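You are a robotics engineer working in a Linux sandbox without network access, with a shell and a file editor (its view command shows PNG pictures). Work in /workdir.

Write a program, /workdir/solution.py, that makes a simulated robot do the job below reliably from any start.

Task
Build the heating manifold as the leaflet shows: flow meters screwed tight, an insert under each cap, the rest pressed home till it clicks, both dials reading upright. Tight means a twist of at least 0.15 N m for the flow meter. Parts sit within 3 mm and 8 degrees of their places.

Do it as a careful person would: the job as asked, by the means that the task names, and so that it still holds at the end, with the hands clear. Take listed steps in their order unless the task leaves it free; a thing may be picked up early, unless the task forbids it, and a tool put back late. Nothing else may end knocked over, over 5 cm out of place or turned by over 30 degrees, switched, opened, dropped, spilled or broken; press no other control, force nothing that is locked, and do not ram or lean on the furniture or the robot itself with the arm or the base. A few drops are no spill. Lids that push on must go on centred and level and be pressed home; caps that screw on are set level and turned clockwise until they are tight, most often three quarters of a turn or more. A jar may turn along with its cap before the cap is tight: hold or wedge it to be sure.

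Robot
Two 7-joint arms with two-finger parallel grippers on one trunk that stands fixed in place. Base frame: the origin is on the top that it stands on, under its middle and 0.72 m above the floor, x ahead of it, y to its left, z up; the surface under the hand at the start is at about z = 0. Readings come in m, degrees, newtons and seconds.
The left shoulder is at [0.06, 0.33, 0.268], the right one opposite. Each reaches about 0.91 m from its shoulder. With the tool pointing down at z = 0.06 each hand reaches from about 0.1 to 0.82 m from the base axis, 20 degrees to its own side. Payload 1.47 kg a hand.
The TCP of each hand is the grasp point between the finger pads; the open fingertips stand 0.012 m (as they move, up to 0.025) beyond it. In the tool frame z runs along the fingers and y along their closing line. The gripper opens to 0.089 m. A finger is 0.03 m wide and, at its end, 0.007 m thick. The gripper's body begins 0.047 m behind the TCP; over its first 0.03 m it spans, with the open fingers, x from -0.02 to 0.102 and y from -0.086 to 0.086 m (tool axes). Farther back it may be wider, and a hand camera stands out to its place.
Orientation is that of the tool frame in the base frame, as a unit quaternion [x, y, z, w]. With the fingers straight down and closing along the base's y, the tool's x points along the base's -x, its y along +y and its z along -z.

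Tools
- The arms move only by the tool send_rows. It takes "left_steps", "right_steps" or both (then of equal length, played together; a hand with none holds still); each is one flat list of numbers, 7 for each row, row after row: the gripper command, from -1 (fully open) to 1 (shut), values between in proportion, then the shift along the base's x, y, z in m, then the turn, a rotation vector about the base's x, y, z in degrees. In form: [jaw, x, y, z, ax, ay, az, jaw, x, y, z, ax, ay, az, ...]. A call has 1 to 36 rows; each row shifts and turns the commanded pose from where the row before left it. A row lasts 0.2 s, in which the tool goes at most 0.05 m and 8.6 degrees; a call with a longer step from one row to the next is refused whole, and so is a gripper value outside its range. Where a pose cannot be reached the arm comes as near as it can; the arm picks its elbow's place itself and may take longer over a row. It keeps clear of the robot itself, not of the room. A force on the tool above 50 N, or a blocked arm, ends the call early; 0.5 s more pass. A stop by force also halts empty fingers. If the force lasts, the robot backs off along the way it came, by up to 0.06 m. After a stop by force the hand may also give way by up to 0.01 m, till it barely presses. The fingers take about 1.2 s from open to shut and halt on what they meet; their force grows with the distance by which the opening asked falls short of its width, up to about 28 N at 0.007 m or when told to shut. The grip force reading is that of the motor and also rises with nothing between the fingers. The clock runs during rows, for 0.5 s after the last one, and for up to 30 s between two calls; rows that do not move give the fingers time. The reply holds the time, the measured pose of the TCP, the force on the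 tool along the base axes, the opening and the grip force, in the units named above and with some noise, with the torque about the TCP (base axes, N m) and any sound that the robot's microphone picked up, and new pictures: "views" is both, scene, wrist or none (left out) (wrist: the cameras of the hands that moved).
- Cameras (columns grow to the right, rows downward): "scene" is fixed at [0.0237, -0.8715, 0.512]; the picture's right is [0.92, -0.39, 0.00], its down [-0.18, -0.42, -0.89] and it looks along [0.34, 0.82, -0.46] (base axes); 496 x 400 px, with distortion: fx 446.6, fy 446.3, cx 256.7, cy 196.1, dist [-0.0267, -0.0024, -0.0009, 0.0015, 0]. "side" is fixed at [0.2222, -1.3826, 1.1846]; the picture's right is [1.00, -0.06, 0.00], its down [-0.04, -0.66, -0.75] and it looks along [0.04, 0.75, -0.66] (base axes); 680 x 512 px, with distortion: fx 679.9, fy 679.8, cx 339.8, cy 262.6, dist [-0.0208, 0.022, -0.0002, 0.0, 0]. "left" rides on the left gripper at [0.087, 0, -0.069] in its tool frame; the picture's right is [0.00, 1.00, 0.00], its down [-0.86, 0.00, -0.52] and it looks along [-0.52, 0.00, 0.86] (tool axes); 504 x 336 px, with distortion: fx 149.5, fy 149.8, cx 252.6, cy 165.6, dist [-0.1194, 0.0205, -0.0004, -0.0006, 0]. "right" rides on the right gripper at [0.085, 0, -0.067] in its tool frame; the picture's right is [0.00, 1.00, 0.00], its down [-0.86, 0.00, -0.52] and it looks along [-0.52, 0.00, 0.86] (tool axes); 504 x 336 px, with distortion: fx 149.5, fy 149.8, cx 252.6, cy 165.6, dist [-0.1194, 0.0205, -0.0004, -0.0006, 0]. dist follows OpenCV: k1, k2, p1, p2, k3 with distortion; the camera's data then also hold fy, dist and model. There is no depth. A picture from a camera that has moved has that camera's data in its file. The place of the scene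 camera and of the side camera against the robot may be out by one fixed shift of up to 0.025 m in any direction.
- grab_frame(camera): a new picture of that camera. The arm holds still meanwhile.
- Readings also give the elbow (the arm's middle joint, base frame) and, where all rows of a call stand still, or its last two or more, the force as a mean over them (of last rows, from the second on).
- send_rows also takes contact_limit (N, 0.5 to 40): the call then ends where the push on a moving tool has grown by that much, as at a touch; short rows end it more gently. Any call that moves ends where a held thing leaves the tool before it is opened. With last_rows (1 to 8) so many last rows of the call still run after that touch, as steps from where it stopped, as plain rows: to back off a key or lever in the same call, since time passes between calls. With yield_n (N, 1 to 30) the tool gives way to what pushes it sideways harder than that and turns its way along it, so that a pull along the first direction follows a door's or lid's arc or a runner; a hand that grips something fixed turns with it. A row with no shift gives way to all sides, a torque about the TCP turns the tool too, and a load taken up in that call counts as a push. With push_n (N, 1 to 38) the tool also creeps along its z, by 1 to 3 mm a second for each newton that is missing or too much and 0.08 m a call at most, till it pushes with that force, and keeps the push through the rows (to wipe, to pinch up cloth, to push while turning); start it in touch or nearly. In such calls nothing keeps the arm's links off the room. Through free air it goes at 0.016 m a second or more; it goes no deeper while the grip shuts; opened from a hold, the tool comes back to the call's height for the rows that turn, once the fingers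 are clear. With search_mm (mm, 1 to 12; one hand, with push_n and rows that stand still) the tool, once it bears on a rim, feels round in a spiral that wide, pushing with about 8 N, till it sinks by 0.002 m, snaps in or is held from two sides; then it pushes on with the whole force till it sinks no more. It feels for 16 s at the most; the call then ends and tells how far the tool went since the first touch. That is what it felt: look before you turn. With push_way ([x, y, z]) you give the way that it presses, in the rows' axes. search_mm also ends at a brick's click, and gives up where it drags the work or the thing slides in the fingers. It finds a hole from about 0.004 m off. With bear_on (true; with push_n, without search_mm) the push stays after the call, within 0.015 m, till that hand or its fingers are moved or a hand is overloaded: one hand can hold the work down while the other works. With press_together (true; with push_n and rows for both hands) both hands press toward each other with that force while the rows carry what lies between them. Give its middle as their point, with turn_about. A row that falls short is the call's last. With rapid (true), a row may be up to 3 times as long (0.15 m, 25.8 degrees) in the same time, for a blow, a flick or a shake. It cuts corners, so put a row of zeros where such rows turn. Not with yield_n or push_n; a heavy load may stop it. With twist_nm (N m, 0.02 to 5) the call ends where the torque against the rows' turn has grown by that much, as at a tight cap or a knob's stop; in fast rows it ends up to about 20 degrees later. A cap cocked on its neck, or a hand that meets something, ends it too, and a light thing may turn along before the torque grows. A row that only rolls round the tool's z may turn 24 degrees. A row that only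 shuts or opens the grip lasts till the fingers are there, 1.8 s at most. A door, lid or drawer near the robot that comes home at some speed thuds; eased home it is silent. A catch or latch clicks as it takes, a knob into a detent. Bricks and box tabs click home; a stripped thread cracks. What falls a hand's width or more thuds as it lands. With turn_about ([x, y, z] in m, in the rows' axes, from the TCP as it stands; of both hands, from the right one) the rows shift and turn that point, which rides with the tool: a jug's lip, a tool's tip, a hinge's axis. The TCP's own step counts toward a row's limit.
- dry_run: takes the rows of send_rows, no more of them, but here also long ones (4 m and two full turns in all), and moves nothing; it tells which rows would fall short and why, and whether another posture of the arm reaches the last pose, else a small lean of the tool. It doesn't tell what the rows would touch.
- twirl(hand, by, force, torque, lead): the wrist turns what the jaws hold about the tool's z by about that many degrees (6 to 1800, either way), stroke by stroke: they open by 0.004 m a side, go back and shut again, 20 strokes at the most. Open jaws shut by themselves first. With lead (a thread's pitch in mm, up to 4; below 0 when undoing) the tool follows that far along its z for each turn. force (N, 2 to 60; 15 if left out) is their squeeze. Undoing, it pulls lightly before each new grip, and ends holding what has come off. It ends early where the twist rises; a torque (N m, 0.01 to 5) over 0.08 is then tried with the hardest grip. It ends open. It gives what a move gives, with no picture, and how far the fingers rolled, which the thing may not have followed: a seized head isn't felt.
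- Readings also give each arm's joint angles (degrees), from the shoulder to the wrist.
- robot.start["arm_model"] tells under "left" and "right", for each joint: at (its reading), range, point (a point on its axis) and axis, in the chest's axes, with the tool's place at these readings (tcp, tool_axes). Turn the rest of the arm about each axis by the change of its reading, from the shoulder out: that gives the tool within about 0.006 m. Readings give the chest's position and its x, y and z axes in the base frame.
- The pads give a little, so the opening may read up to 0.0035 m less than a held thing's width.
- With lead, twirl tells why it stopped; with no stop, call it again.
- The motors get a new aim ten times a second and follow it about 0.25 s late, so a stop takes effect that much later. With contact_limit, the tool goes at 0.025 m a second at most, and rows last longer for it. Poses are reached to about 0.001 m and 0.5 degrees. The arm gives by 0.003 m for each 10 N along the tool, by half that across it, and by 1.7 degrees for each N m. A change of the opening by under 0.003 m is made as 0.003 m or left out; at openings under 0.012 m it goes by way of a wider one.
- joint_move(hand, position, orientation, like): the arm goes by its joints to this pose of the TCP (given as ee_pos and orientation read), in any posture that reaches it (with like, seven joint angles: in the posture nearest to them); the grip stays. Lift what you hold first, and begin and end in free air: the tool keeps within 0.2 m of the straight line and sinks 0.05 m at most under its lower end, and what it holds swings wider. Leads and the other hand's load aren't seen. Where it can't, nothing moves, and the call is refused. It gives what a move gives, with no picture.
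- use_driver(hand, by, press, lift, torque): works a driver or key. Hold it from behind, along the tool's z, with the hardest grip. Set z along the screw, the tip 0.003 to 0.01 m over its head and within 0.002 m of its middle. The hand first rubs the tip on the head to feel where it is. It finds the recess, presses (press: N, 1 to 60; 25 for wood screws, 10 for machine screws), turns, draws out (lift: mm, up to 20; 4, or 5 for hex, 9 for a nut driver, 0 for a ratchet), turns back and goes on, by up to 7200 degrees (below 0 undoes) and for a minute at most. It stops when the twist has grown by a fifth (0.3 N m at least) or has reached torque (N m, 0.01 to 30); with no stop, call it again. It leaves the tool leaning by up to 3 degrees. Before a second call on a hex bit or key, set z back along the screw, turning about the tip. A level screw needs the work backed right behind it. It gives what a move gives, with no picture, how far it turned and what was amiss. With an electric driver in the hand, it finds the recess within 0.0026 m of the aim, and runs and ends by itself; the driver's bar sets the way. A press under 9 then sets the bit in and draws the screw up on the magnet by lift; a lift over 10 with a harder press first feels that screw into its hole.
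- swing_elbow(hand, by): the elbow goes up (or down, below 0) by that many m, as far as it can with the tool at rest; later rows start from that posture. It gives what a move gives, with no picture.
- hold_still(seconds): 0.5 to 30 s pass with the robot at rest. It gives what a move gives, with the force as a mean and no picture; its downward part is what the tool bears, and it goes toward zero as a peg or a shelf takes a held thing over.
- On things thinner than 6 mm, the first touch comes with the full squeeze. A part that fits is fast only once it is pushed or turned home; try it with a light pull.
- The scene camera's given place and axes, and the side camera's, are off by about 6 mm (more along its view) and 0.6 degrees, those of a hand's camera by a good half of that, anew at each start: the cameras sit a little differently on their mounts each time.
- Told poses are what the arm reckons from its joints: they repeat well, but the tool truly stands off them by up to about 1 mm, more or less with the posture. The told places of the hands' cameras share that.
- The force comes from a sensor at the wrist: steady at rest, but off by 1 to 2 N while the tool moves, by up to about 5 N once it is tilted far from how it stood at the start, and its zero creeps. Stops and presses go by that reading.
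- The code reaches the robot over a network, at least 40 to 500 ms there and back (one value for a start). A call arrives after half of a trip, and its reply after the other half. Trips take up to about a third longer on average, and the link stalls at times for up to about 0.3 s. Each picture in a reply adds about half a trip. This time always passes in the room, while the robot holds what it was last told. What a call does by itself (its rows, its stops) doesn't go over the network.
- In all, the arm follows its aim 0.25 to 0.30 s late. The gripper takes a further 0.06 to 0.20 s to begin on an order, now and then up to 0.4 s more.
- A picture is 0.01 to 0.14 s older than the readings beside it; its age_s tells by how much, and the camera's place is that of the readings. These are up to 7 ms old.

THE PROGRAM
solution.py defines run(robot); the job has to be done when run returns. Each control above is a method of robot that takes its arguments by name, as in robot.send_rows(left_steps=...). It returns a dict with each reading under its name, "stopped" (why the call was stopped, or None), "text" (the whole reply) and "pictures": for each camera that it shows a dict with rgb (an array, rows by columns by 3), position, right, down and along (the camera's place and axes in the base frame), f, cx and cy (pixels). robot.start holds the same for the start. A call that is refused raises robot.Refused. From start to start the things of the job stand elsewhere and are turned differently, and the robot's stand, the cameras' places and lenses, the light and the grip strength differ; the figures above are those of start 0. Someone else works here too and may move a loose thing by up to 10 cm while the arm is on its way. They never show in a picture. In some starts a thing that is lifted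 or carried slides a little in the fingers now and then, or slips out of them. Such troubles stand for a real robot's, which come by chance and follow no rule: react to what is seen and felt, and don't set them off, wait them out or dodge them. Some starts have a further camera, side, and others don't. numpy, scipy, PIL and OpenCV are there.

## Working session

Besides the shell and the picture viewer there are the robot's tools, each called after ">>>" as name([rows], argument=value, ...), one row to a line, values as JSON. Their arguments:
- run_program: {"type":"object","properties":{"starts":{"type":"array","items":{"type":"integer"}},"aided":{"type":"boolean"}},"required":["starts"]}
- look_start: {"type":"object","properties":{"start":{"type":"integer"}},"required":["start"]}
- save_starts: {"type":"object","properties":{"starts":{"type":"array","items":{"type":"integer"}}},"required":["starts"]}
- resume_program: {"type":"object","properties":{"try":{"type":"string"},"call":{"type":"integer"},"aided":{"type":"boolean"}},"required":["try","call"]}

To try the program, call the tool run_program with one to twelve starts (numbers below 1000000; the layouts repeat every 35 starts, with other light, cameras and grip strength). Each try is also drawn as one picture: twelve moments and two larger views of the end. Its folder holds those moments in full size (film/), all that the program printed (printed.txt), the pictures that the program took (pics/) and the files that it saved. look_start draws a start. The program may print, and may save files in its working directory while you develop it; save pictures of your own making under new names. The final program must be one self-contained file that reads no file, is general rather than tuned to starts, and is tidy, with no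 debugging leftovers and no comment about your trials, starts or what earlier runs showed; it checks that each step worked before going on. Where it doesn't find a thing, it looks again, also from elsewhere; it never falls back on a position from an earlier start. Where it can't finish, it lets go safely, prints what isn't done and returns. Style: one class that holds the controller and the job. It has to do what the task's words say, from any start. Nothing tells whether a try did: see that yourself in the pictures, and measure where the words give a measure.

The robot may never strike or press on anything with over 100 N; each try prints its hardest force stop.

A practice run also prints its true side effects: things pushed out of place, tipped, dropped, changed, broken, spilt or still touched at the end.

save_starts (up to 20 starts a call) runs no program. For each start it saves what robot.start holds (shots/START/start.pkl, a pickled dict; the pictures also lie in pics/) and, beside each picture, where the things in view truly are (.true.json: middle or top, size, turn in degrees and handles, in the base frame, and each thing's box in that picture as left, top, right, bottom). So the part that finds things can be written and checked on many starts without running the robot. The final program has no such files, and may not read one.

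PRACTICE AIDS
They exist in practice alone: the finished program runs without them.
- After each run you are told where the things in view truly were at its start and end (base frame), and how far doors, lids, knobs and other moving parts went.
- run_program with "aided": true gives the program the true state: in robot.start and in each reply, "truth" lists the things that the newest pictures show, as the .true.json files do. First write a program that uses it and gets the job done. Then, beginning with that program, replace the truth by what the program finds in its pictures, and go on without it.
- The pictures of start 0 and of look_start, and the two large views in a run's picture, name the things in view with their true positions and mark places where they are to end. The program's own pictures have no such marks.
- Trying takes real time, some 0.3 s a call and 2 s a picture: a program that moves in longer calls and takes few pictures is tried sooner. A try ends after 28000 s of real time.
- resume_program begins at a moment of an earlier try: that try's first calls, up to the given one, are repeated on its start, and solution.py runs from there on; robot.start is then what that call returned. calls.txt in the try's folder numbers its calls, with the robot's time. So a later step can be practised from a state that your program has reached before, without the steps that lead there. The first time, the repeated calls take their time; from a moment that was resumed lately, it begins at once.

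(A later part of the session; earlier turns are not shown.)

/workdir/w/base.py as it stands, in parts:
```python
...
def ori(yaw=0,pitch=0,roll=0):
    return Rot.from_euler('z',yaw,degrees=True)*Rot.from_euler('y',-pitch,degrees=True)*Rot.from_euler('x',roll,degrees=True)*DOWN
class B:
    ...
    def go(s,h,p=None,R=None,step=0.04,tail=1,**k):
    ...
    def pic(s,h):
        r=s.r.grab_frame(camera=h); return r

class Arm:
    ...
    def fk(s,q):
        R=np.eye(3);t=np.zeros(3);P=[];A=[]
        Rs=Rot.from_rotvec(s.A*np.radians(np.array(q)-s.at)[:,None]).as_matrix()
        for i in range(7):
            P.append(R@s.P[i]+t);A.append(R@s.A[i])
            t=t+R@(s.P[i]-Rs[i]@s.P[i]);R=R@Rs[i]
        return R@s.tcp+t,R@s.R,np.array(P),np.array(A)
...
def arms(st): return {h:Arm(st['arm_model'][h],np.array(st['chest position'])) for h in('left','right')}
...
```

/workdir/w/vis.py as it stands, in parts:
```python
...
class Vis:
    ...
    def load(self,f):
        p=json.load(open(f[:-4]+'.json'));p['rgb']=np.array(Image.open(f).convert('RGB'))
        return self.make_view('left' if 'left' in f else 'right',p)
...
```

>>> run_program(starts=[0,35], aided=true)

```text
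start 0: the program ran to its end; ended at 133 s after 59 calls; force stops 0; side effects: none; picture: runs/009_start0/film.png
truly, at the start (base frame, m): valve insert middle [0.213, 0.435, 0.024], turned -80.0 degrees; valve insert middle [0.222, 0.381, 0.024], turned -80.0 degrees; valve insert middle [0.232, 0.327, 0.024], turned -80.0 degrees; valve insert middle [0.242, 0.273, 0.024], turned -80.0 degrees; flow meter middle [0.272, 0.446, 0.044], turned -80.0 degrees; blue valve cap middle [0.121, -0.211, 0.015], turned -55.0 degrees; flow meter middle [0.281, 0.392, 0.044], turned -80.0 degrees; blue valve cap middle [0.168, -0.277, 0.015], turned -72.0 degrees; flow meter middle [0.291, 0.338, 0.044], turned -80.0 degrees; blue valve cap middle [0.373, -0.331, 0.015], turned -66.0 degrees; flow meter middle [0.301, 0.284, 0.044], turned -80.0 degrees; blue valve cap middle [0.318, -0.218, 0.015], turned -97.0 degrees; air vent middle [0.355, -0.408, 0.043], turned -92.0 degrees; red thermometer middle [0.293, -0.406, 0.023], turned -92.0 degrees; red handle middle [0.446, -0.265, 0.01], turned -82.0 degrees; air vent middle [0.353, -0.48, 0.043], turned -92.0 degrees
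truly, at the end (base frame, m): valve insert middle [0.213, 0.435, 0.024], turned -80.0 degrees; valve insert middle [0.223, 0.381, 0.024], turned -80.0 degrees; valve insert middle [0.232, 0.327, 0.024], turned -80.0 degrees; valve insert middle [0.258, 0.04, 0.083], turned -89.0 degrees; flow meter middle [0.272, 0.446, 0.044], turned -80.0 degrees; blue valve cap middle [0.121, -0.211, 0.015], turned -55.0 degrees; flow meter middle [0.282, 0.392, 0.044], turned -80.0 degrees; blue valve cap middle [0.168, -0.277, 0.015], turned -72.0 degrees; flow meter middle [0.291, 0.338, 0.044], turned -80.0 degrees; blue valve cap middle [0.258, 0.04, 0.09], turned -56.0 degrees; flow meter middle [0.301, 0.284, 0.044], turned -80.0 degrees; blue valve cap middle [0.318, -0.218, 0.015], turned -97.0 degrees; air vent middle [0.388, -0.188, 0.094], turned -90.0 degrees; red thermometer middle [0.388, 0.102, 0.082], turned -89.0 degrees; red handle middle [0.388, 0.165, 0.081], turned -90.0 degrees; air vent middle [0.353, -0.48, 0.043], turned -92.0 degrees
rm so far', '61 N'), ('stops so far', 1)]
jm right [ -18.  -44.    0.  163.    0.   61. -106.] [-17.9, -44.7, -0.2, 163.4, -0.1, 61.0, -106.3] 87.2 None
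shut real 153 t 91.4 p [0.2933, -0.4059, 0.0515] yaw -92.3 F [-0.2, 0.1, 0.8] T [0.01, 0.01, 0.0] w 0.04 28.0 stop None [('hardest press of base, trunk or arm so far', '61 N'), ('stops so far', 1)]
jm right [ 53.  16.   0. 104.   0.  59. -37.] [51.0, 16.4, 1.8, 104.2, -0.7, 59.4, -36.6] 96.6 None
above real 168 t 99.0 p [0.3874, 0.1038, 0.1344] yaw -89.8 F [-0.1, 0.0, 0.0] T [0.01, 0.0, 0.0] w 0.04 27.4 stop None [('hardest press of base, trunk or arm so far', '61 N'), ('stops so far', 1)]
press real 179 t 103.8 p [0.3879, 0.1024, 0.1101] yaw -89.8 F [1.0, 0.2, 1.2] T [-0.08, 0.03, -0.01] w 0.04 27.9 stop stopped in row 3 (right hand): it sank and bears again, or is held from two sides; the commanded pose is now the measured one [('the right tool went since the first touch', [0.0, -0.0013, -0.019]), ('heard', 'snap'), ('hardest press of base, trunk or arm so far', '61 N'), ('stops so far', 1)]
open real 185 t 106.2 p [0.3878, 0.1023, 0.1101] yaw -89.8 F [-0.2, 0.2, 0.4] T [-0.03, -0.02, 0.0] w 0.0515 0.0 stop None [('hardest press of base, trunk or arm so far', '61 N'), ('stops so far', 1)]
jm right [ 10. -11.   0. 138.   0.  52. -88.] [9.6, -10.5, -0.3, 138.4, 0.4, 52.1, -89.1] 109.9 None
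shut real 196 t 114.5 p [0.4464, -0.2638, 0.0285] yaw -81.8 F [-0.4, 0.2, 0.7] T [-0.03, -0.07, 0.01] w 0.016 27.5 stop None [('hardest press of base, trunk or arm so far', '61 N'), ('stops so far', 1)]
jm right [ 56.  26.   0.  90.   0.  64. -34.] [54.9, 26.2, 1.8, 89.8, -1.0, 64.1, -33.2] 119.4 None
above real 216 t 121.8 p [0.3881, 0.1663, 0.1127] yaw -90.3 F [-0.4, -0.1, 0.4] T [0.02, -0.05, 0.0] w 0.016 27.4 stop None [('hardest press of base, trunk or arm so far', '61 N'), ('stops so far', 1)]
press real 229 t 126.2 p [0.388, 0.1656, 0.0998] yaw -90.2 F [0.4, 0.5, 1.4] T [0.01, -0.07, 0.0] w 0.016 27.7 stop stopped in row 3 (right hand): it sank and bears again, or is held from two sides; the commanded pose is now the measured one [('the right tool went since the first touch', [0.0002, -0.0006, -0.0094]), ('heard', 'snap'), ('hardest press of base, trunk or arm so far', '61 N'), ('stops so far', 1)]
open real 234 t 128.5 p [0.388, 0.1656, 0.0997] yaw -90.3 F [-0.2, 0.1, 0.8] T [-0.01, -0.02, 0.0] w 0.0344 0.1 stop None [('hardest press of base, trunk or arm so far', '61 N'), ('stops so far', 1)]
1798299343.7005186

start 35: the program ran to its end; ended at 109 s after 59 calls; force stops 0; side effects: none; picture: runs/009_start35/film.png
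truly, at the start (base frame, m): valve insert middle [0.212, 0.435, 0.024], turned -80.0 degrees; valve insert middle [0.222, 0.381, 0.024], turned -80.0 degrees; valve insert middle [0.232, 0.327, 0.024], turned -80.0 degrees; valve insert middle [0.242, 0.273, 0.024], turned -80.0 degrees; flow meter middle [0.271, 0.446, 0.044], turned -80.0 degrees; blue valve cap middle [0.122, -0.211, 0.015], turned -55.0 degrees; flow meter middle [0.281, 0.392, 0.044], turned -80.0 degrees; blue valve cap middle [0.168, -0.277, 0.015], turned -72.0 degrees; flow meter middle [0.291, 0.338, 0.044], turned -80.0 degrees; blue valve cap middle [0.373, -0.331, 0.015], turned -66.0 degrees; flow meter middle [0.301, 0.284, 0.044], turned -80.0 degrees; blue valve cap middle [0.318, -0.218, 0.015], turned -97.0 degrees; air vent middle [0.355, -0.408, 0.043], turned -92.0 degrees; red thermometer middle [0.293, -0.406, 0.023], turned -92.0 degrees; red handle middle [0.446, -0.264, 0.01], turned -82.0 degrees; air vent middle [0.353, -0.48, 0.043], turned -92.0 degrees
truly, at the end (base frame, m): valve insert middle [0.212, 0.435, 0.024], turned -80.0 degrees; valve insert middle [0.222, 0.381, 0.024], turned -80.0 degrees; valve insert middle [0.232, 0.327, 0.024], turned -80.0 degrees; valve insert middle [0.258, 0.04, 0.083], turned -90.0 degrees; flow meter middle [0.271, 0.446, 0.044], turned -80.0 degrees; blue valve cap middle [0.122, -0.211, 0.015], turned -55.0 degrees; flow meter middle [0.281, 0.392, 0.044], turned -80.0 degrees; blue valve cap middle [0.168, -0.277, 0.015], turned -72.0 degrees; flow meter middle [0.291, 0.338, 0.044], turned -80.0 degrees; blue valve cap middle [0.258, 0.04, 0.09], turned -56.0 degrees; flow meter middle [0.301, 0.284, 0.044], turned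 -80.0 degrees; blue valve cap middle [0.318, -0.218, 0.015], turned -97.0 degrees; air vent middle [0.388, -0.188, 0.094], turned -90.0 degrees; red thermometer middle [0.388, 0.102, 0.082], turned -90.0 degrees; red handle middle [0.388, 0.165, 0.081], turned -90.0 degrees; air vent middle [0.353, -0.48, 0.043], turned -92.0 degrees
or arm so far', '64 N'), ('stops so far', 1)]
jm right [ -18.  -44.    0.  163.    0.   61. -106.] [-18.2, -44.6, -0.2, 163.4, 0.2, 61.1, -106.5] 67.3 None
shut real 118 t 71.2 p [0.2926, -0.4054, 0.0519] yaw -91.9 F [-0.3, -0.1, 0.8] T [0.01, -0.03, 0.0] w 0.0399 28.4 stop None [('hardest press of base, trunk or arm so far', '64 N'), ('stops so far', 1)]
jm right [ 53.  16.   0. 104.   0.  59. -37.] [50.7, 16.3, 2.2, 104.2, -0.8, 59.7, -36.7] 76.1 None
above real 128 t 78.4 p [0.3876, 0.1045, 0.1334] yaw -90.0 F [-0.1, 0.0, -0.1] T [0.0, -0.01, 0.0] w 0.0399 27.5 stop None [('hardest press of base, trunk or arm so far', '64 N'), ('stops so far', 1)]
press real 136 t 82.5 p [0.3877, 0.103, 0.1106] yaw -90.0 F [0.6, -0.1, 1.7] T [-0.01, -0.02, 0.0] w 0.0399 28.3 stop stopped in row 3 (right hand): it sank and bears again, or is held from two sides; the commanded pose is now the measured one [('the right tool went since the first touch', [-0.0002, -0.0015, -0.0194]), ('heard', 'snap'), ('hardest press of base, trunk or arm so far', '64 N'), ('stops so far', 1)]
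open real 140 t 84.5 p [0.3877, 0.103, 0.1106] yaw -90.0 F [0.1, 0.0, 0.5] T [0.02, 0.01, 0.0] w 0.0517 0.1 stop None [('hardest press of base, trunk or arm so far', '64 N'), ('stops so far', 1)]
jm right [ 10. -11.   0. 138.   0.  52. -88.] [9.7, -10.5, -0.1, 138.3, 0.0, 52.3, -88.3] 88.0 None
shut real 151 t 92.3 p [0.4468, -0.2646, 0.0277] yaw -81.6 F [0.2, 0.2, 0.4] T [-0.02, 0.01, 0.0] w 0.016 27.8 stop None [('hardest press of base, trunk or arm so far', '64 N'), ('stops so far', 1)]
jm right [ 56.  26.   0.  90.   0.  64. -34.] [54.9, 26.3, 1.9, 89.6, -0.9, 64.1, -33.0] 96.3 None
above real 165 t 97.8 p [0.3887, 0.1642, 0.1126] yaw -90.0 F [0.1, 0.0, 0.0] T [0.0, 0.01, 0.0] w 0.016 27.8 stop None [('hardest press of base, trunk or arm so far', '64 N'), ('stops so far', 1)]
press real 180 t 103.1 p [0.388, 0.1647, 0.099] yaw -90.2 F [-0.7, 0.4, -0.5] T [-0.03, -0.03, 0.01] w 0.016 27.6 stop stopped in row 3 (right hand): it sank and bears again, or is held from two sides; the commanded pose is now the measured one [('the right tool went since the first touch', [-0.001, 0.0, -0.0095]), ('heard', 'snap'), ('hardest press of base, trunk or arm so far', '64 N'), ('stops so far', 1)]
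open real 184 t 105.0 p [0.3884, 0.1649, 0.0995] yaw -90.2 F [-0.1, 0.1, 0.3] T [-0.01, -0.02, 0.0] w 0.0357 0.0 stop None [('hardest press of base, trunk or arm so far', '64 N'), ('stops so far', 1)]
1798299297.5695379
```

```bash
cd /workdir; for d in $(ls -d runs/* | tail -2); do echo $d; cat $d/printed.txt | grep -v ^jm; ls -la --time-style=full-iso $d; done
```

```text
runs/009_start0
1798299103.1940603
shut real 16 t 10.6 p [0.242, 0.2733, 0.0523] yaw 99.7 F [0.1, 0.1, 0.3] T [0.0, 0.02, -0.01] w 0.0221 27.8 stop None []
above real 29 t 17.5 p [0.2583, 0.0405, 0.132] yaw 90.0 F [0.3, -0.1, -0.6] T [0.02, 0.03, 0.0] w 0.0221 28.0 stop None [('hardest press of base, trunk or arm so far', '61 N'), ('stops so far', 1)]
press real 51 t 28.2 p [0.2573, 0.0404, 0.1108] yaw 90.7 F [0.4, 0.6, 1.2] T [-0.03, 0.05, -0.01] w 0.0221 27.5 stop stopped in row 3 (left hand): it sank and bears again, or is held from two sides; the commanded pose is now the measured one [('the left tool went since the first touch', [-0.0011, 0.0002, -0.0003]), ('hardest press of base, trunk or arm so far', '61 N'), ('stops so far', 1)]
open real 56 t 30.4 p [0.2572, 0.0402, 0.1107] yaw 90.5 F [0.4, 0.3, 0.2] T [-0.04, 0.06, 0.0] w 0.0397 0.0 stop None [('hardest press of base, trunk or arm so far', '61 N'), ('stops so far', 1)]
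shut real 69 t 41.3 p [0.3732, -0.3317, 0.034] yaw -100.4 F [-0.2, 0.1, 0.3] T [-0.01, -0.02, 0.0] w 0.0347 28.4 stop None [('hardest press of base, trunk or arm so far', '61 N'), ('stops so far', 1)]
above real 82 t 48.7 p [0.2582, 0.0412, 0.1371] yaw -89.7 F [0.2, 0.0, 0.0] T [0.02, 0.03, 0.0] w 0.0347 28.0 stop None [('hardest press of base, trunk or arm so far', '61 N'), ('stops so far', 1)]
press real 95 t 54.3 p [0.2581, 0.0396, 0.1085] yaw -90.2 F [-0.2, -0.3, 1.3] T [0.03, 0.01, -0.01] w 0.0347 27.4 stop stopped in row 3 (right hand): it sank and bears again, or is held from two sides; the commanded pose is now the measured one [('the right tool went since the first touch', [-0.0003, -0.0016, -0.0067]), ('heard', 'snap'), ('hardest press of base, trunk or arm so far', '61 N'), ('stops so far', 1)]
open real 99 t 56.6 p [0.2581, 0.0395, 0.1084] yaw -90.2 F [-0.2, 0.2, 0.4] T [-0.02, -0.02, 0.0] w 0.0496 0.1 stop None [('hardest press of base, trunk or arm so far', '61 N'), ('stops so far', 1)]
shut real 109 t 65.0 p [0.3557, -0.4068, 0.0624] yaw -91.9 F [-1.6, 0.2, 0.6] T [-0.01, 0.03, 0.0] w 0.0288 27.5 stop None [('hardest press of base, trunk or arm so far', '61 N'), ('stops so far', 1)]
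above real 119 t 71.8 p [0.3885, -0.1867, 0.1292] yaw -90.1 F [0.0, 0.2, -0.5] T [-0.02, 0.01, 0.0] w 0.0288 28.4 stop None [('hardest press of base, trunk or arm so far', '61 N'), ('stops so far', 1)]
press real 138 t 81.3 p [0.3876, -0.1872, 0.1132] yaw -89.5 F [-0.1, 0.1, 1.1] T [-0.02, 0.07, 0.02] w 0.0291 27.9 stop stopped in row 3 (right hand): it sank and bears again, or is held from two sides; the commanded pose is now the measured one [('the right tool went since the first touch', [-0.001, -0.0002, -0.0015]), ('heard', 'snap'), ('hardest press of base, trunk or arm so far', '61 N'), ('stops so far', 1)]
open real 142 t 83.5 p [0.3875, -0.1872, 0.1132] yaw -89.5 F [-0.1, 0.2, 0.4] T [-0.02, 0.0, 0.0] w 0.0448 0.0 stop None [('hardest press of base, trunk or arm so far', '61 N'), ('stops so far', 1)]
shut real 153 t 91.4 p [0.2933, -0.4059, 0.0515] yaw -92.3 F [-0.2, 0.1, 0.8] T [0.01, 0.01, 0.0] w 0.04 28.0 stop None [('hardest press of base, trunk or arm so far', '61 N'), ('stops so far', 1)]
above real 168 t 99.0 p [0.3874, 0.1038, 0.1344] yaw -89.8 F [-0.1, 0.0, 0.0] T [0.01, 0.0, 0.0] w 0.04 27.4 stop None [('hardest press of base, trunk or arm so far', '61 N'), ('stops so far', 1)]
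press real 179 t 103.8 p [0.3879, 0.1024, 0.1101] yaw -89.8 F [1.0, 0.2, 1.2] T [-0.08, 0.03, -0.01] w 0.04 27.9 stop stopped in row 3 (right hand): it sank and bears again, or is held from two sides; the commanded pose is now the measured one [('the right tool went since the first touch', [0.0, -0.0013, -0.019]), ('heard', 'snap'), ('hardest press of base, trunk or arm so far', '61 N'), ('stops so far', 1)]
open real 185 t 106.2 p [0.3878, 0.1023, 0.1101] yaw -89.8 F [-0.2, 0.2, 0.4] T [-0.03, -0.02, 0.0] w 0.0515 0.0 stop None [('hardest press of base, trunk or arm so far', '61 N'), ('stops so far', 1)]
shut real 196 t 114.5 p [0.4464, -0.2638, 0.0285] yaw -81.8 F [-0.4, 0.2, 0.7] T [-0.03, -0.07, 0.01] w 0.016 27.5 stop None [('hardest press of base, trunk or arm so far', '61 N'), ('stops so far', 1)]
above real 216 t 121.8 p [0.3881, 0.1663, 0.1127] yaw -90.3 F [-0.4, -0.1, 0.4] T [0.02, -0.05, 0.0] w 0.016 27.4 stop None [('hardest press of base, trunk or arm so far', '61 N'), ('stops so far', 1)]
press real 229 t 126.2 p [0.388, 0.1656, 0.0998] yaw -90.2 F [0.4, 0.5, 1.4] T [0.01, -0.07, 0.0] w 0.016 27.7 stop stopped in row 3 (right hand): it sank and bears again, or is held from two sides; the commanded pose is now the measured one [('the right tool went since the first touch', [0.0002, -0.0006, -0.0094]), ('heard', 'snap'), ('hardest press of base, trunk or arm so far', '61 N'), ('stops so far', 1)]
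open real 234 t 128.5 p [0.388, 0.1656, 0.0997] yaw -90.3 F [-0.2, 0.1, 0.8] T [-0.01, -0.02, 0.0] w 0.0344 0.1 stop None [('hardest press of base, trunk or arm so far', '61 N'), ('stops so far', 1)]
1798299343.7005186
total 1308
drwxr-xr-x  4 agent agent    4096 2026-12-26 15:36:09.534511994 +0000 .
drwxr-xr-x 10 agent agent    4096 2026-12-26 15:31:47.250499455 +0000 ..
-rw-r--r--  1 agent agent    1208 1970-01-01 00:00:00.000000000 +0000 calls.txt
drwxr-xr-x  2 agent agent    4096 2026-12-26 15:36:09.522511993 +0000 film
-rw-r--r--  1 agent agent 1300360 1970-01-01 00:00:00.000000000 +0000 film.png
drwxr-xr-x  2 agent agent    4096 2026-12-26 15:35:43.693309688 +0000 pics
-rw-r--r--  1 agent agent    6234 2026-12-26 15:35:43.698510759 +0000 printed.txt
-rw-r--r--  1 agent agent    6383 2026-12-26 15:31:42.116613152 +0000 solution.py
runs/009_start35
1798299108.1533484
shut real 16 t 10.6 p [0.2416, 0.2737, 0.0522] yaw 99.8 F [-0.1, -0.3, 1.0] T [0.04, -0.03, 0.01] w 0.022 27.9 stop None []
above real 33 t 17.2 p [0.2589, 0.0414, 0.1324] yaw 89.8 F [-0.3, 0.1, -0.4] T [-0.01, -0.04, 0.0] w 0.022 27.8 stop None [('hardest press of base, trunk or arm so far', '64 N'), ('stops so far', 1)]
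press real 41 t 21.1 p [0.2587, 0.04, 0.1082] yaw 89.5 F [0.1, 0.4, 0.3] T [-0.06, 0.01, 0.0] w 0.022 27.7 stop stopped in row 3 (left hand): it sank and bears again, or is held from two sides; the commanded pose is now the measured one [('the left tool went since the first touch', [-0.0001, -0.0002, -0.0185]), ('hardest press of base, trunk or arm so far', '64 N'), ('stops so far', 1)]
open real 44 t 23.0 p [0.2587, 0.0399, 0.1082] yaw 89.5 F [0.2, 0.6, 0.4] T [-0.09, 0.02, 0.0] w 0.0395 0.1 stop None [('hardest press of base, trunk or arm so far', '64 N'), ('stops so far', 1)]
shut real 56 t 33.7 p [0.3741, -0.3309, 0.0344] yaw -100.3 F [-0.2, 0.0, 0.5] T [0.02, -0.02, 0.01] w 0.035 27.6 stop None [('hardest press of base, trunk or arm so far', '64 N'), ('stops so far', 1)]
above real 67 t 39.2 p [0.2587, 0.0394, 0.1369] yaw -90.3 F [-0.1, 0.0, 0.2] T [0.01, -0.01, 0.0] w 0.035 27.9 stop None [('hardest press of base, trunk or arm so far', '64 N'), ('stops so far', 1)]
press real 76 t 43.6 p [0.258, 0.0408, 0.1087] yaw -90.3 F [-0.3, 0.9, 0.6] T [0.05, -0.03, 0.0] w 0.035 28.2 stop stopped in row 3 (right hand): it sank and bears again, or is held from two sides; the commanded pose is now the measured one [('the right tool went since the first touch', [-0.0003, 0.0001, -0.0064]), ('heard', 'snap'), ('hardest press of base, trunk or arm so far', '64 N'), ('stops so far', 1)]
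open real 81 t 45.7 p [0.258, 0.0408, 0.1087] yaw -90.3 F [0.1, 0.0, 0.4] T [0.02, 0.01, 0.0] w 0.0502 0.0 stop None [('hardest press of base, trunk or arm so far', '64 N'), ('stops so far', 1)]
shut real 90 t 53.6 p [0.3555, -0.4081, 0.0626] yaw -91.8 F [-1.2, 0.1, 0.5] T [0.02, -0.02, 0.0] w 0.0289 28.2 stop None [('hardest press of base, trunk or arm so far', '64 N'), ('stops so far', 1)]
above real 99 t 58.4 p [0.388, -0.1877, 0.1291] yaw -90.0 F [-0.2, -0.1, -0.6] T [0.02, -0.04, 0.0] w 0.0289 27.9 stop None [('hardest press of base, trunk or arm so far', '64 N'), ('stops so far', 1)]
press real 106 t 62.2 p [0.3879, -0.188, 0.1124] yaw -90.0 F [1.5, 0.6, -0.6] T [-0.04, 0.08, 0.0] w 0.0289 27.9 stop stopped in row 3 (right hand): it sank and bears again, or is held from two sides; the commanded pose is now the measured one [('the right tool went since the first touch', [-0.0004, -0.0002, -0.0107]), ('heard', 'snap'), ('hardest press of base, trunk or arm so far', '64 N'), ('stops so far', 1)]
open real 109 t 64.1 p [0.3879, -0.188, 0.1124] yaw -90.0 F [-0.1, -0.2, 0.4] T [0.04, -0.01, 0.0] w 0.0448 0.1 stop None [('hardest press of base, trunk or arm so far', '64 N'), ('stops so far', 1)]
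shut real 118 t 71.2 p [0.2926, -0.4054, 0.0519] yaw -91.9 F [-0.3, -0.1, 0.8] T [0.01, -0.03, 0.0] w 0.0399 28.4 stop None [('hardest press of base, trunk or arm so far', '64 N'), ('stops so far', 1)]
above real 128 t 78.4 p [0.3876, 0.1045, 0.1334] yaw -90.0 F [-0.1, 0.0, -0.1] T [0.0, -0.01, 0.0] w 0.0399 27.5 stop None [('hardest press of base, trunk or arm so far', '64 N'), ('stops so far', 1)]
press real 136 t 82.5 p [0.3877, 0.103, 0.1106] yaw -90.0 F [0.6, -0.1, 1.7] T [-0.01, -0.02, 0.0] w 0.0399 28.3 stop stopped in row 3 (right hand): it sank and bears again, or is held from two sides; the commanded pose is now the measured one [('the right tool went since the first touch', [-0.0002, -0.0015, -0.0194]), ('heard', 'snap'), ('hardest press of base, trunk or arm so far', '64 N'), ('stops so far', 1)]
open real 140 t 84.5 p [0.3877, 0.103, 0.1106] yaw -90.0 F [0.1, 0.0, 0.5] T [0.02, 0.01, 0.0] w 0.0517 0.1 stop None [('hardest press of base, trunk or arm so far', '64 N'), ('stops so far', 1)]
shut real 151 t 92.3 p [0.4468, -0.2646, 0.0277] yaw -81.6 F [0.2, 0.2, 0.4] T [-0.02, 0.01, 0.0] w 0.016 27.8 stop None [('hardest press of base, trunk or arm so far', '64 N'), ('stops so far', 1)]
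above real 165 t 97.8 p [0.3887, 0.1642, 0.1126] yaw -90.0 F [0.1, 0.0, 0.0] T [0.0, 0.01, 0.0] w 0.016 27.8 stop None [('hardest press of base, trunk or arm so far', '64 N'), ('stops so far', 1)]
press real 180 t 103.1 p [0.388, 0.1647, 0.099] yaw -90.2 F [-0.7, 0.4, -0.5] T [-0.03, -0.03, 0.01] w 0.016 27.6 stop stopped in row 3 (right hand): it sank and bears again, or is held from two sides; the commanded pose is now the measured one [('the right tool went since the first touch', [-0.001, 0.0, -0.0095]), ('heard', 'snap'), ('hardest press of base, trunk or arm so far', '64 N'), ('stops so far', 1)]
open real 184 t 105.0 p [0.3884, 0.1649, 0.0995] yaw -90.2 F [-0.1, 0.1, 0.3] T [-0.01, -0.02, 0.0] w 0.0357 0.0 stop None [('hardest press of base, trunk or arm so far', '64 N'), ('stops so far', 1)]
1798299297.5695379
total 1340
drwxr-xr-x  4 agent agent    4096 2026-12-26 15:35:24.486509840 +0000 .
drwxr-xr-x 10 agent agent    4096 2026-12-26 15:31:47.250499455 +0000 ..
-rw-r--r--  1 agent agent    1197 1970-01-01 00:00:00.000000000 +0000 calls.txt
drwxr-xr-x  2 agent agent    4096 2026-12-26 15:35:24.474509840 +0000 film
-rw-r--r--  1 agent agent 1331336 1970-01-01 00:00:00.000000000 +0000 film.png
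drwxr-xr-x  2 agent agent    4096 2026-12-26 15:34:57.559344584 +0000 pics
-rw-r--r--  1 agent agent    6221 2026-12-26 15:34:57.566508553 +0000 printed.txt
-rw-r--r--  1 agent agent    6383 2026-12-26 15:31:47.254445088 +0000 solution.py
```

```bash
cd /workdir; head -8 runs/009_start0/printed.txt | cut -c1-300;  head -8 runs/009_start35/printed.txt | cut -c1-300; head -12 runs/009_start0/calls.txt
```

```text
1798299103.1940603
jm right [-12. -20.   0. 100.   0. 100. -12.] [-9.6, -20.4, -1.5, 100.5, -0.5, 99.9, -10.9] 3.6 None
jm left [ 17. -62.   0. 170.  -0.  72. -63.] [17.8, -62.0, -0.5, 170.6, -0.6, 71.5, -62.0] 6.2 None
shut real 16 t 10.6 p [0.242, 0.2733, 0.0523] yaw 99.7 F [0.1, 0.1, 0.3] T [0.0, 0.02, -0.01] w 0.0221 27.8 stop None []
jm left [ 56. -20.   0. 145.  -0.  55. -34.] [54.5, -19.8, 1.1, 145.1, 0.3, 54.6, -34.7] 15.9 None
above real 29 t 17.5 p [0.2583, 0.0405, 0.132] yaw 90.0 F [0.3, -0.1, -0.6] T [0.02, 0.03, 0.0] w 0.0221 28.0 stop None [('hardest press of base, trunk or arm so far', '61 N'), ('stops so far', 1)]
press real 51 t 28.2 p [0.2573, 0.0404, 0.1108] yaw 90.7 F [0.4, 0.6, 1.2] T [-0.03, 0.05, -0.01] w 0.0221 27.5 stop stopped in row 3 (left hand): it sank and bears again, or is held from two sides; the commanded pose is now the measured one [('the left tool went since the first touch', [-0.0011, 0.
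open real 56 t 30.4 p [0.2572, 0.0402, 0.1107] yaw 90.5 F [0.4, 0.3, 0.2] T [-0.04, 0.06, 0.0] w 0.0397 0.0 stop None [('hardest press of base, trunk or arm so far', '61 N'), ('stops so far', 1)]
1798299108.1533484
jm right [-12. -20.   0. 100.   0. 100. -12.] [-12.9, -20.6, 0.8, 100.6, 0.4, 99.8, -12.1] 3.6 None
jm left [ 17. -62.   0. 171.  -0.  72. -63.] [17.9, -61.9, -0.8, 170.6, -0.6, 71.4, -62.2] 6.1 None
shut real 16 t 10.6 p [0.2416, 0.2737, 0.0522] yaw 99.8 F [-0.1, -0.3, 1.0] T [0.04, -0.03, 0.01] w 0.022 27.9 stop None []
jm left [ 56. -20.   0. 145.   0.  55. -34.] [54.3, -19.5, 1.2, 144.9, 0.6, 54.8, -34.6] 15.7 None
above real 33 t 17.2 p [0.2589, 0.0414, 0.1324] yaw 89.8 F [-0.3, 0.1, -0.4] T [-0.01, -0.04, 0.0] w 0.022 27.8 stop None [('hardest press of base, trunk or arm so far', '64 N'), ('stops so far', 1)]
press real 41 t 21.1 p [0.2587, 0.04, 0.1082] yaw 89.5 F [0.1, 0.4, 0.3] T [-0.06, 0.01, 0.0] w 0.022 27.7 stop stopped in row 3 (left hand): it sank and bears again, or is held from two sides; the commanded pose is now the measured one [('the left tool went since the first touch', [-0.0001, -0.0002
open real 44 t 23.0 p [0.2587, 0.0399, 0.1082] yaw 89.5 F [0.2, 0.6, 0.4] T [-0.09, 0.02, 0.0] w 0.0395 0.1 stop None [('hardest press of base, trunk or arm so far', '64 N'), ('stops so far', 1)]
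1 3.6 s joint_move
2 6.2 s joint_move
3 8.8 s send_rows
4 10.6 s send_rows
5 13.6 s send_rows
6 15.9 s joint_move
7 17.5 s send_rows
8 17.9 s grab_frame
9 28.2 s send_rows
10 28.6 s grab_frame
11 30.4 s send_rows
12 31.9 s send_rows
```

View /workdir/runs/009_start0/film.png

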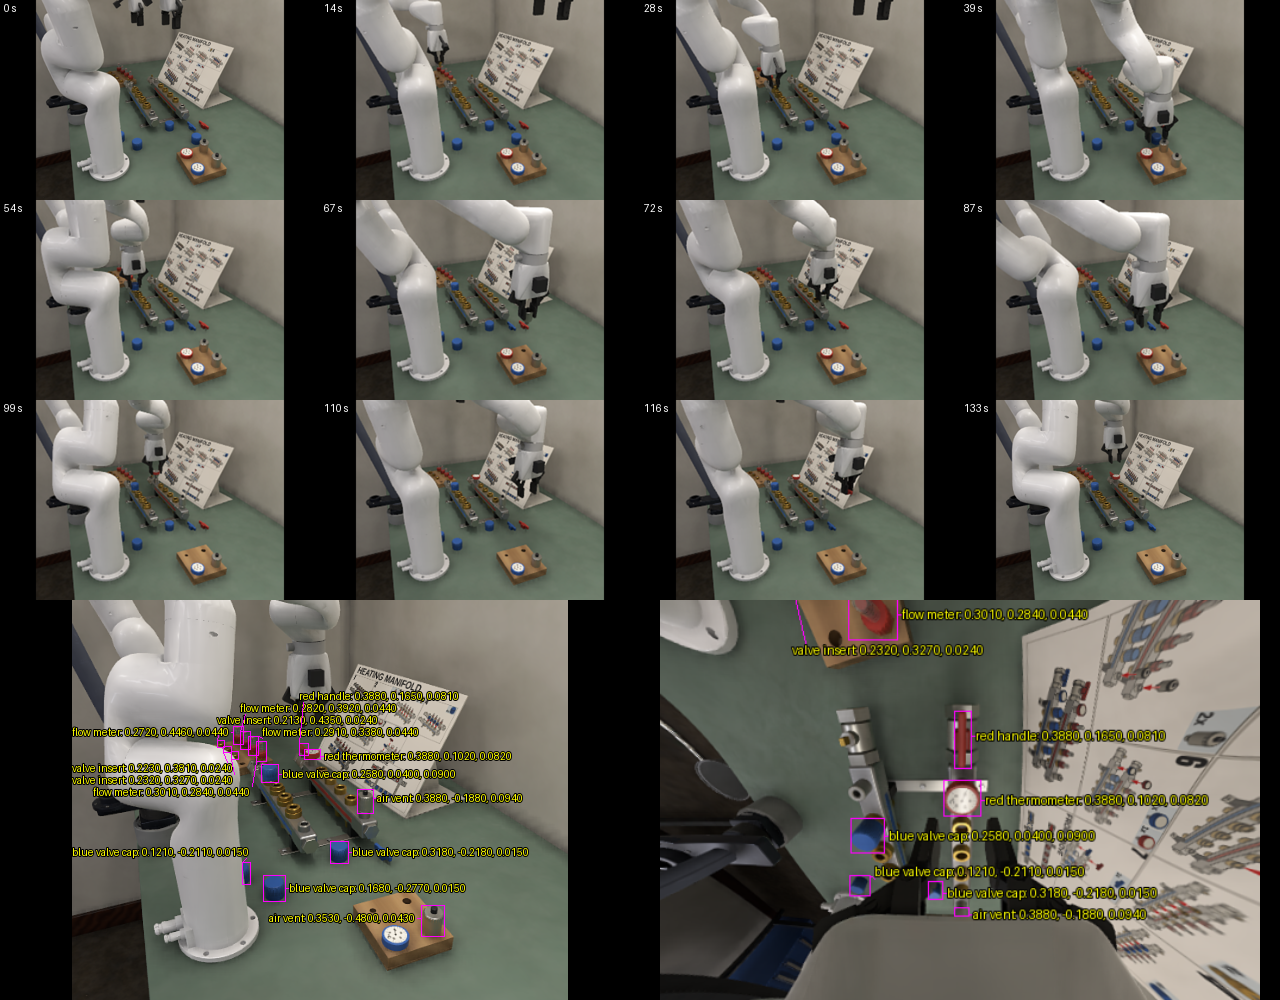

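```bash
cd /workdir; cat w/base.py > solution.py; cat >> solution.py <<'EOF'
def run(robot):
    b=B(robot);h='left';b.jaw[h]=1
    print(b.st['left_joint angles'],b.st['left_elbow'])
    b.go(h,[0.2425,0.2735,0.18],ori(100),step=0.04,tail=0);print(b.st['text'])
    b.pic('side');b.pic('scene')
EOF
```

```text
(no output)
```

>>> resume_program(try="009_start0", call=4, aided=true)

```text
start 0: the program ran to its end; ended at 15 s after 3 calls; force stops 0; side effects: manifold insert is still touched; picture: runs/010_start0/film.png
truly, at the start (base frame, m): valve insert middle [0.213, 0.435, 0.024], turned -80.0 degrees; valve insert middle [0.222, 0.381, 0.024], turned -80.0 degrees; valve insert middle [0.232, 0.327, 0.024], turned -80.0 degrees; valve insert middle [0.242, 0.273, 0.024], turned -80.0 degrees; flow meter middle [0.272, 0.446, 0.044], turned -80.0 degrees; blue valve cap middle [0.121, -0.211, 0.015], turned -55.0 degrees; flow meter middle [0.281, 0.392, 0.044], turned -80.0 degrees; blue valve cap middle [0.168, -0.277, 0.015], turned -72.0 degrees; flow meter middle [0.291, 0.338, 0.044], turned -80.0 degrees; blue valve cap middle [0.373, -0.331, 0.015], turned -66.0 degrees; flow meter middle [0.301, 0.284, 0.044], turned -80.0 degrees; blue valve cap middle [0.318, -0.218, 0.015], turned -97.0 degrees; air vent middle [0.355, -0.408, 0.043], turned -92.0 degrees; red thermometer middle [0.293, -0.406, 0.023], turned -92.0 degrees; red handle middle [0.446, -0.265, 0.01], turned -82.0 degrees; air vent middle [0.353, -0.48, 0.043], turned -92.0 degrees
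truly, at the end (base frame, m): valve insert middle [0.213, 0.435, 0.024], turned -80.0 degrees; valve insert middle [0.223, 0.381, 0.024], turned -80.0 degrees; valve insert middle [0.232, 0.327, 0.024], turned -80.0 degrees; valve insert middle [0.245, 0.276, 0.13], turned -78.0 degrees; flow meter middle [0.272, 0.446, 0.044], turned -80.0 degrees; blue valve cap middle [0.121, -0.211, 0.015], turned -55.0 degrees; flow meter middle [0.282, 0.392, 0.044], turned -80.0 degrees; blue valve cap middle [0.168, -0.277, 0.015], turned -72.0 degrees; flow meter middle [0.291, 0.338, 0.044], turned -80.0 degrees; blue valve cap middle [0.373, -0.331, 0.015], turned -66.0 degrees; flow meter middle [0.301, 0.284, 0.044], turned -80.0 degrees; blue valve cap middle [0.318, -0.218, 0.015], turned -97.0 degrees; air vent middle [0.355, -0.408, 0.043], turned -92.0 degrees; red thermometer middle [0.293, -0.406, 0.023], turned -92.0 degrees; red handle middle [0.446, -0.265, 0.01], turned -82.0 degrees; air vent middle [0.353, -0.48, 0.043], turned -92.0 degrees
[45.9, -50.5, -48.6, 181.0, -49.0, 49.8, -33.7] [-0.0539, 0.5041, 0.4811]
clock: 13.6
left_ee_pos: [0.2441, 0.2761, 0.1584]
left_orientation: [0.77, -0.637, 0.004, 0.0]
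left_wrist_force: [0.5, -0.1, -0.5]
left_torque: [0.0, 0.07, -0.01]
left_gripper_width: 0.0221
left_grasp_force: 27.8
left_joint angles: [46.7, -69.0, -29.8, 170.9, -28.4, 76.5, -37.0]
left_elbow: [-0.097, 0.5349, 0.4161]
right_ee_pos: [0.3999, -0.4, 0.4495]
right_orientation: [1.0, -0.001, 0.0, 0.0]
right_wrist_force: [-0.1, 0.2, 0.1]
right_torque: [-0.03, -0.01, 0.0]
right_gripper_width: 0.0888
right_grasp_force: 0.0
right_joint angles: [-9.5, -20.4, -1.5, 100.5, -0.5, 99.9, -11.0]
right_elbow: [0.007, -0.323, 0.5609]
left joints allow a turn about the tool's z of: [180.0, -260.0]
the left forearm leant on something, up to 62 N
chest position: [-0.0001, 0.0002, 0.268]
chest axes: [[1.0, -0.0001, 0.0], [0.0001, 1.0, -0.0001], [0.0, 0.0001, 1.0]]
hardest press of base, trunk or arm so far: 61 N
stops so far: 1
stopped in row 4 (left hand): the arm was blocked (forearm on something outside); the commanded pose is now the measured one
```

```bash
cd /workdir/w; cat > k1.py <<'EOF'
from base import *
np.set_printoptions(precision=3,suppress=True,linewidth=170)
st=pickle.load(open('../shots/0/start.pkl','rb'))
for h in ('left','right'):
    m=st['arm_model'][h]
    print(h,{k:(np.array(v).round(3).tolist() if not isinstance(v,str) else v) for k,v in m.items()})
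    a=arms(st)[h]
    x,R,P,A=a.fk(np.zeros(7));print(x,R,P,A,sep='\n')
    x,R,P,A=a.fk(st[h+'_joint angles']);print(x,st[h+'_ee_pos'],P[3],st[h+'_elbow'])
for s in range(0,35,3):
    st=pickle.load(open(f'../shots/{s}/start.pkl','rb'));print(s,st['chest position'],st['left_ee_pos'],st['right_ee_pos'],st['left_joint angles'],st['right_joint angles'],list(st['pictures']))
EOF
python3 k1.py; cat ../runs/007_start15/printed.txt | cut -c1-260
```

```text
jm right [-20. -24.   0. 137.  -0.  67.  -0.] [-18.2, -24.1, -1.6, 136.6, -0.7, 67.6, 0.7] 3.5 None
-- 160 0.26 90 [ 72. -14. -83. 140. 160. -44. -66.]
7.8 [72.7, -16.3, -82.5, 140.1, 156.7, -44.5, -62.4] None
every row is in reach
  err [-0.   0.1  0.2] [ 0.2 -0.1  0. ] 10.5 [103.1, -22.8, -110.9, 145.0, 139.1, -33.3, -43.6] None
-- 160 0.18 90 [ 30. -22. -39. 156. 160. -44. -62.]
14.0 [31.4, -22.2, -40.4, 155.5, 159.7, -43.7, -61.8] None
every row is in reach
  err [-0.  -0.3 -0.2] [-0.4 -0.  -0. ] 16.8 [43.0, -1.1, -61.0, 157.5, 176.3, -23.0, -84.6] None
-- 160 0.14 180 [  23.  -30.  -29.  163.  160.  -46. -149.]
21.3 [25.9, -31.4, -31.0, 163.4, 158.2, -46.1, -145.6] None
every row is in reach
  err [0.  0.3 0.4] [-0.1  0.1  0.2] 24.1 [42.3, -13.7, -49.5, 167.0, 154.0, -24.4, -142.5] None
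-- 160 0.14 90 [ 23. -30. -29. 163. 160. -46. -59.]
refused it found no way there; nothing moved
-- 160 0.14 -90 [ 23. -30. -29. 163. 160. -46. 121.]
refused it found no way there; nothing moved
-- 160 0.12 180 [  22.  -35.  -26.  167.  160.  -47. -146.]
refused it found no way there; nothing moved
-- 160 0.12 90 [ 22. -35. -26. 167. 160. -47. -56.]
refused it found no way there; nothing moved
-- 160 0.12 -90 [ 22. -35. -26. 167. 160. -47. 124.]
refused it found no way there; nothing moved
-- 160 0.1 180 [  22.  -41.  -23.  170.  160.  -50. -143.]
refused it found no way there; nothing moved
-- 160 0.1 90 [ 22. -41. -23. 170. 160. -50. -52.]
refused it found no way there; nothing moved
-- 160 0.1 -90 [ 23. -41. -23. 170. 160. -50. 128.]
refused it found no way there; nothing moved
jm right [-20. -24.   0. 137.  -0.  67.  -0.] [-19.6, -24.1, -0.4, 136.8, -0.1, 67.3, 0.1] 33.2 None
-- -160 0.26 90 [-112.  -14.   83.  140. -160.  -44. -114.]
37.5 [-111.3, -13.1, 82.8, 139.8, -160.9, -43.4, -112.9] None
every row is in reach
  err [-0.3  0.  -0.2] [-0.1 -0.1  0. ] 40.2 [-145.1, -21.1, 113.7, 144.8, -142.0, -32.1, -133.5] None
-- -160 0.18 90 [ -70.  -22.   39.  156. -160.  -44. -118.]
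43.9 [-67.7, -21.1, 37.9, 155.3, -161.6, -43.2, -115.3] None
every row is in reach
  err [-0.4  0.2  0.2] [ 0.2 -0.3  0. ] 46.6 [-75.2, -1.4, 53.5, 157.7, -176.5, -23.0, -95.0] None
-- -160 0.14 180 [ -63.  -30.   29.  163. -160.  -46.  149.]
54.5 [-64.6, -30.4, 30.7, 162.9, -159.2, -45.9, 147.5] None
every row is in reach
  err [-0.3  1.2 -0.7] [ 0.1 -0.4 -0.2] 57.3 [-71.0, -11.2, 41.1, 166.7, -160.0, -22.7, 151.3] None
-- -160 0.14 90 [ -63.  -30.   29.  163. -160.  -46. -121.]
refused it found no way there; nothing moved
-- -160 0.14 -90 [ -63.  -30.   29.  163. -160.  -46.   59.]
refused it found no way there; nothing moved
-- -160 0.12 180 [ -62.  -35.   26.  167. -160.  -47.  146.]
refused it found no way there; nothing moved
-- -160 0.12 90 [ -62.  -35.   26.  167. -160.  -47. -124.]
refused it found no way there; nothing moved
-- -160 0.12 -90 [ -62.  -35.   26.  167. -160.  -47.   56.]
refused it found no way there; nothing moved
-- -160 0.1 180 [ -63.  -41.   24.  170. -160.  -50.  142.]
refused it found no way there; nothing moved
-- -160 0.1 90 [ -63.  -41.   24.  170. -160.  -50. -128.]
refused it found no way there; nothing moved
-- -160 0.1 -90 [ -63.  -41.   24.  170. -160.  -50.   52.]
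refused it found no way there; nothing moved
jm right [-20. -24.   0. 137.  -0.  67.  -0.] [-20.1, -24.0, 0.0, 136.6, 0.1, 67.5, 0.1] 66.5 NoneTraceback (most recent call last):
  File "/workdir/w/k1.py", line 6, in <module>
    print(h,{k:(np.array(v).round(3).tolist() if not isinstance(v,str) else v) for k,v in m.items()})
                ~~~~~~~~~~~~~~~~~^^^
numpy._core._exceptions._UFuncOutputCastingError: Cannot cast ufunc 'multiply' output from dtype('float64') to dtype('bool') with casting rule 'same_kind'
```

```bash
cd /workdir/w; sed -i 's/    print(h,{k:.*/    print(h,m)/' k1.py; python3 k1.py
```

```text
left {'at': [62.76, -39.19, -25.43, 126.79, -15.72, 89.58, -137.35], 'range': [[-175.0, 175.0], [-116.0, 118.0], [-175.0, 175.0], [-3.0, 181.0], [-175.0, 175.0], [-95.0, 178.0], [-175.0, 175.0]], 'point': [[0.06, 0.33, 0.0], [0.06, 0.33, 0.0], [-0.0247, 0.4946, 0.2271], [0.0121, 0.4723, 0.2571], [0.2787, 0.2553, 0.3292], [0.2787, 0.2553, 0.3292], [0.3346, 0.2038, 0.2322]], 'axis': [[0.0, 0.0, -1.0], [0.8891, 0.4577, 0.0], [0.2892, -0.5618, -0.7751], [0.6506, 0.7093, -0.2714], [-0.7355, 0.6774, 0.0071], [0.6775, 0.7356, -0.0004], [0.0002, 0.0004, 1.0]], 'slides': [False, False, False, False, False, False, False], 'tcp': [0.3346, 0.2038, 0.0824], 'tool_axes': [[-1.0, 0.0, 0.0002], [0.0, 1.0, -0.0004], [-0.0002, -0.0004, -1.0]]}
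[-0.041  0.33   1.15 ]
[[-1.  0.  0.]
 [-0. -1. -0.]
 [ 0. -0.  1.]]
[[ 0.06   0.33   0.268]
 [ 0.06   0.33   0.268]
 [ 0.06   0.33   0.561]
 [ 0.112  0.33   0.561]
 [ 0.035  0.33   0.904]
 [ 0.035  0.33   0.904]
 [-0.041  0.33   1.001]]
[[ 0.  0. -1.]
 [ 0.  1.  0.]
 [-0. -0. -1.]
 [-0.  1. -0.]
 [ 0. -0. -1.]
 [-0.  1.  0.]
 [-0.  0. -1.]]
[0.334 0.204 0.35 ] [0.3346, 0.2039, 0.3506] [0.012 0.472 0.525] [0.0118, 0.472, 0.525]
right {'at': [36.46, -12.19, 1.36, 105.24, 0.26, 86.93, -142.16], 'range': [[-175.0, 175.0], [-116.0, 118.0], [-175.0, 175.0], [-3.0, 181.0], [-175.0, 175.0], [-95.0, 178.0], [-175.0, 175.0]], 'point': [[0.06, -0.33, 0.0], [0.06, -0.33, 0.0], [0.0102, -0.3668, 0.2864], [0.0507, -0.3353, 0.2975], [0.3241, -0.123, 0.3567], [0.3241, -0.123, 0.3567], [0.3843, -0.0764, 0.2597]], 'axis': [[0.0, 0.0, 1.0], [-0.5943, 0.8043, 0.0], [-0.1699, -0.1255, 0.9774], [-0.6127, 0.7903, -0.005], [0.7893, 0.6117, -0.0532], [-0.6126, 0.7904, -0.0006], [0.0007, -0.0002, -1.0]], 'slides': [False, False, False, False, False, False, False], 'tcp': [0.3844, -0.0765, 0.1099], 'tool_axes': [[-1.0, 0.0012, -0.0007], [0.0012, 1.0, -0.0002], [0.0007, -0.0002, -1.0]]}
[-0.041 -0.33   1.15 ]
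[[-1. -0. -0.]
 [ 0. -1.  0.]
 [-0.  0.  1.]]
[[ 0.06  -0.33   0.268]
 [ 0.06  -0.33   0.268]
 [ 0.06  -0.33   0.561]
 [ 0.112 -0.33   0.561]
 [ 0.035 -0.33   0.904]
 [ 0.035 -0.33   0.904]
 [-0.041 -0.33   1.001]]
[[ 0.  0.  1.]
 [-0.  1.  0.]
 [-0.  0.  1.]
 [ 0.  1. -0.]
 [-0.  0.  1.]
 [ 0.  1. -0.]
 [-0.  0.  1.]]
[ 0.384 -0.076  0.378] [0.3844, -0.0766, 0.378] [ 0.051 -0.335  0.565] [0.0512, -0.3351, 0.5661]
0 [-0.0001, 0.0001, 0.268] [0.3346, 0.2039, 0.3506] [0.3844, -0.0766, 0.378] [62.8, -39.2, -25.4, 126.8, -15.7, 89.6, -137.4] [36.5, -12.2, 1.4, 105.2, 0.3, 86.9, -142.2] ['scene', 'right', 'left', 'side']
3 [-0.0, 0.0001, 0.2681] [0.0685, 0.7301, 0.3452] [0.4627, 0.0136, 0.2789] [-86.8, -15.1, -1.7, 113.4, -0.5, 81.8, 91.6] [30.7, 10.2, 10.8, 96.2, -2.0, 73.8, -138.1] ['scene', 'right', 'left', 'side']
6 [0.0, 0.0, 0.268] [0.3755, 0.1093, 0.3507] [0.4387, -0.2305, 0.3074] [50.0, -18.3, -12.4, 114.8, -3.9, 83.3, -141.2] [95.0, -43.7, -57.7, 118.7, -35.6, 88.7, -132.7] ['scene', 'right', 'left', 'side']
9 [0.0001, -0.0, 0.268] [0.0687, 0.7306, 0.3566] [0.4617, 0.0363, 0.3396] [-87.0, -14.9, -1.5, 111.3, -0.4, 83.6, 91.6] [36.8, 13.6, 6.6, 81.7, -1.6, 84.8, -136.5] ['scene', 'right', 'left', 'side']
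12 [-0.0, -0.0, 0.268] [0.3624, 0.2879, 0.3455] [0.3895, -0.0416, 0.3286] [64.8, -46.2, -35.9, 126.3, -25.1, 93.5, -143.4] [37.3, -8.2, 3.6, 109.3, 0.5, 78.8, -139.3] ['scene', 'right', 'left', 'side']
15 [0.0, 0.0001, 0.268] [0.0687, 0.7302, 0.3643] [0.3882, 0.0502, 0.3275] [-87.1, -14.7, -1.4, 109.8, -0.3, 84.9, 91.5] [45.6, 4.6, 3.7, 95.2, -0.3, 80.3, -130.6] ['scene', 'right', 'left', 'side']
18 [-0.0001, 0.0002, 0.2681] [0.4627, 0.0019, 0.3192] [0.0757, -0.7303, 0.3783] [32.0, 8.0, 7.8, 92.3, -1.1, 79.7, -140.1] [-78.2, -14.4, -8.0, 107.1, -2.0, 87.2, 94.1] ['scene', 'right', 'left', 'side']
21 [-0.0, -0.0002, 0.2678] [0.0659, 0.6237, 0.2978] [0.3889, 0.0428, 0.2982] [-83.6, -36.9, -3.9, 137.8, -2.4, 79.0, 93.7] [43.8, 3.5, 4.9, 101.2, -0.3, 75.3, -131.2] ['scene', 'right', 'left', 'side']
24 [-0.0001, 0.0, 0.2681] [0.3794, 0.0971, 0.3525] [0.4195, -0.1956, 0.309] [44.4, -16.1, -7.0, 113.0, -2.0, 83.0, -142.1] [81.4, -30.9, -48.0, 121.3, -22.7, 81.2, -138.5] ['scene', 'right', 'left', 'side']
27 [0.0002, 0.0, 0.268] [0.3223, 0.2218, 0.3821] [0.3873, -0.0529, 0.2779] [61.8, -41.4, -23.8, 122.7, -15.6, 96.0, -138.1] [35.7, -9.3, 4.2, 118.7, 0.8, 70.7, -140.4] ['scene', 'right', 'left', 'side']
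30 [-0.0001, -0.0, 0.268] [0.0682, 0.7306, 0.3741] [0.4554, 0.0814, 0.2962] [-87.8, -14.4, -0.9, 108.0, -0.2, 86.4, 91.4] [41.8, 18.8, 5.4, 81.7, -1.8, 79.6, -132.7] ['scene', 'right', 'left', 'side']
33 [-0.0001, -0.0, 0.2679] [0.3595, 0.1553, 0.3451] [0.4426, -0.2368, 0.3731] [61.5, -28.4, -23.6, 121.9, -11.0, 84.5, -138.4] [94.9, -38.7, -55.1, 107.0, -30.9, 96.7, -137.2] ['scene', 'right', 'left', 'side']
```

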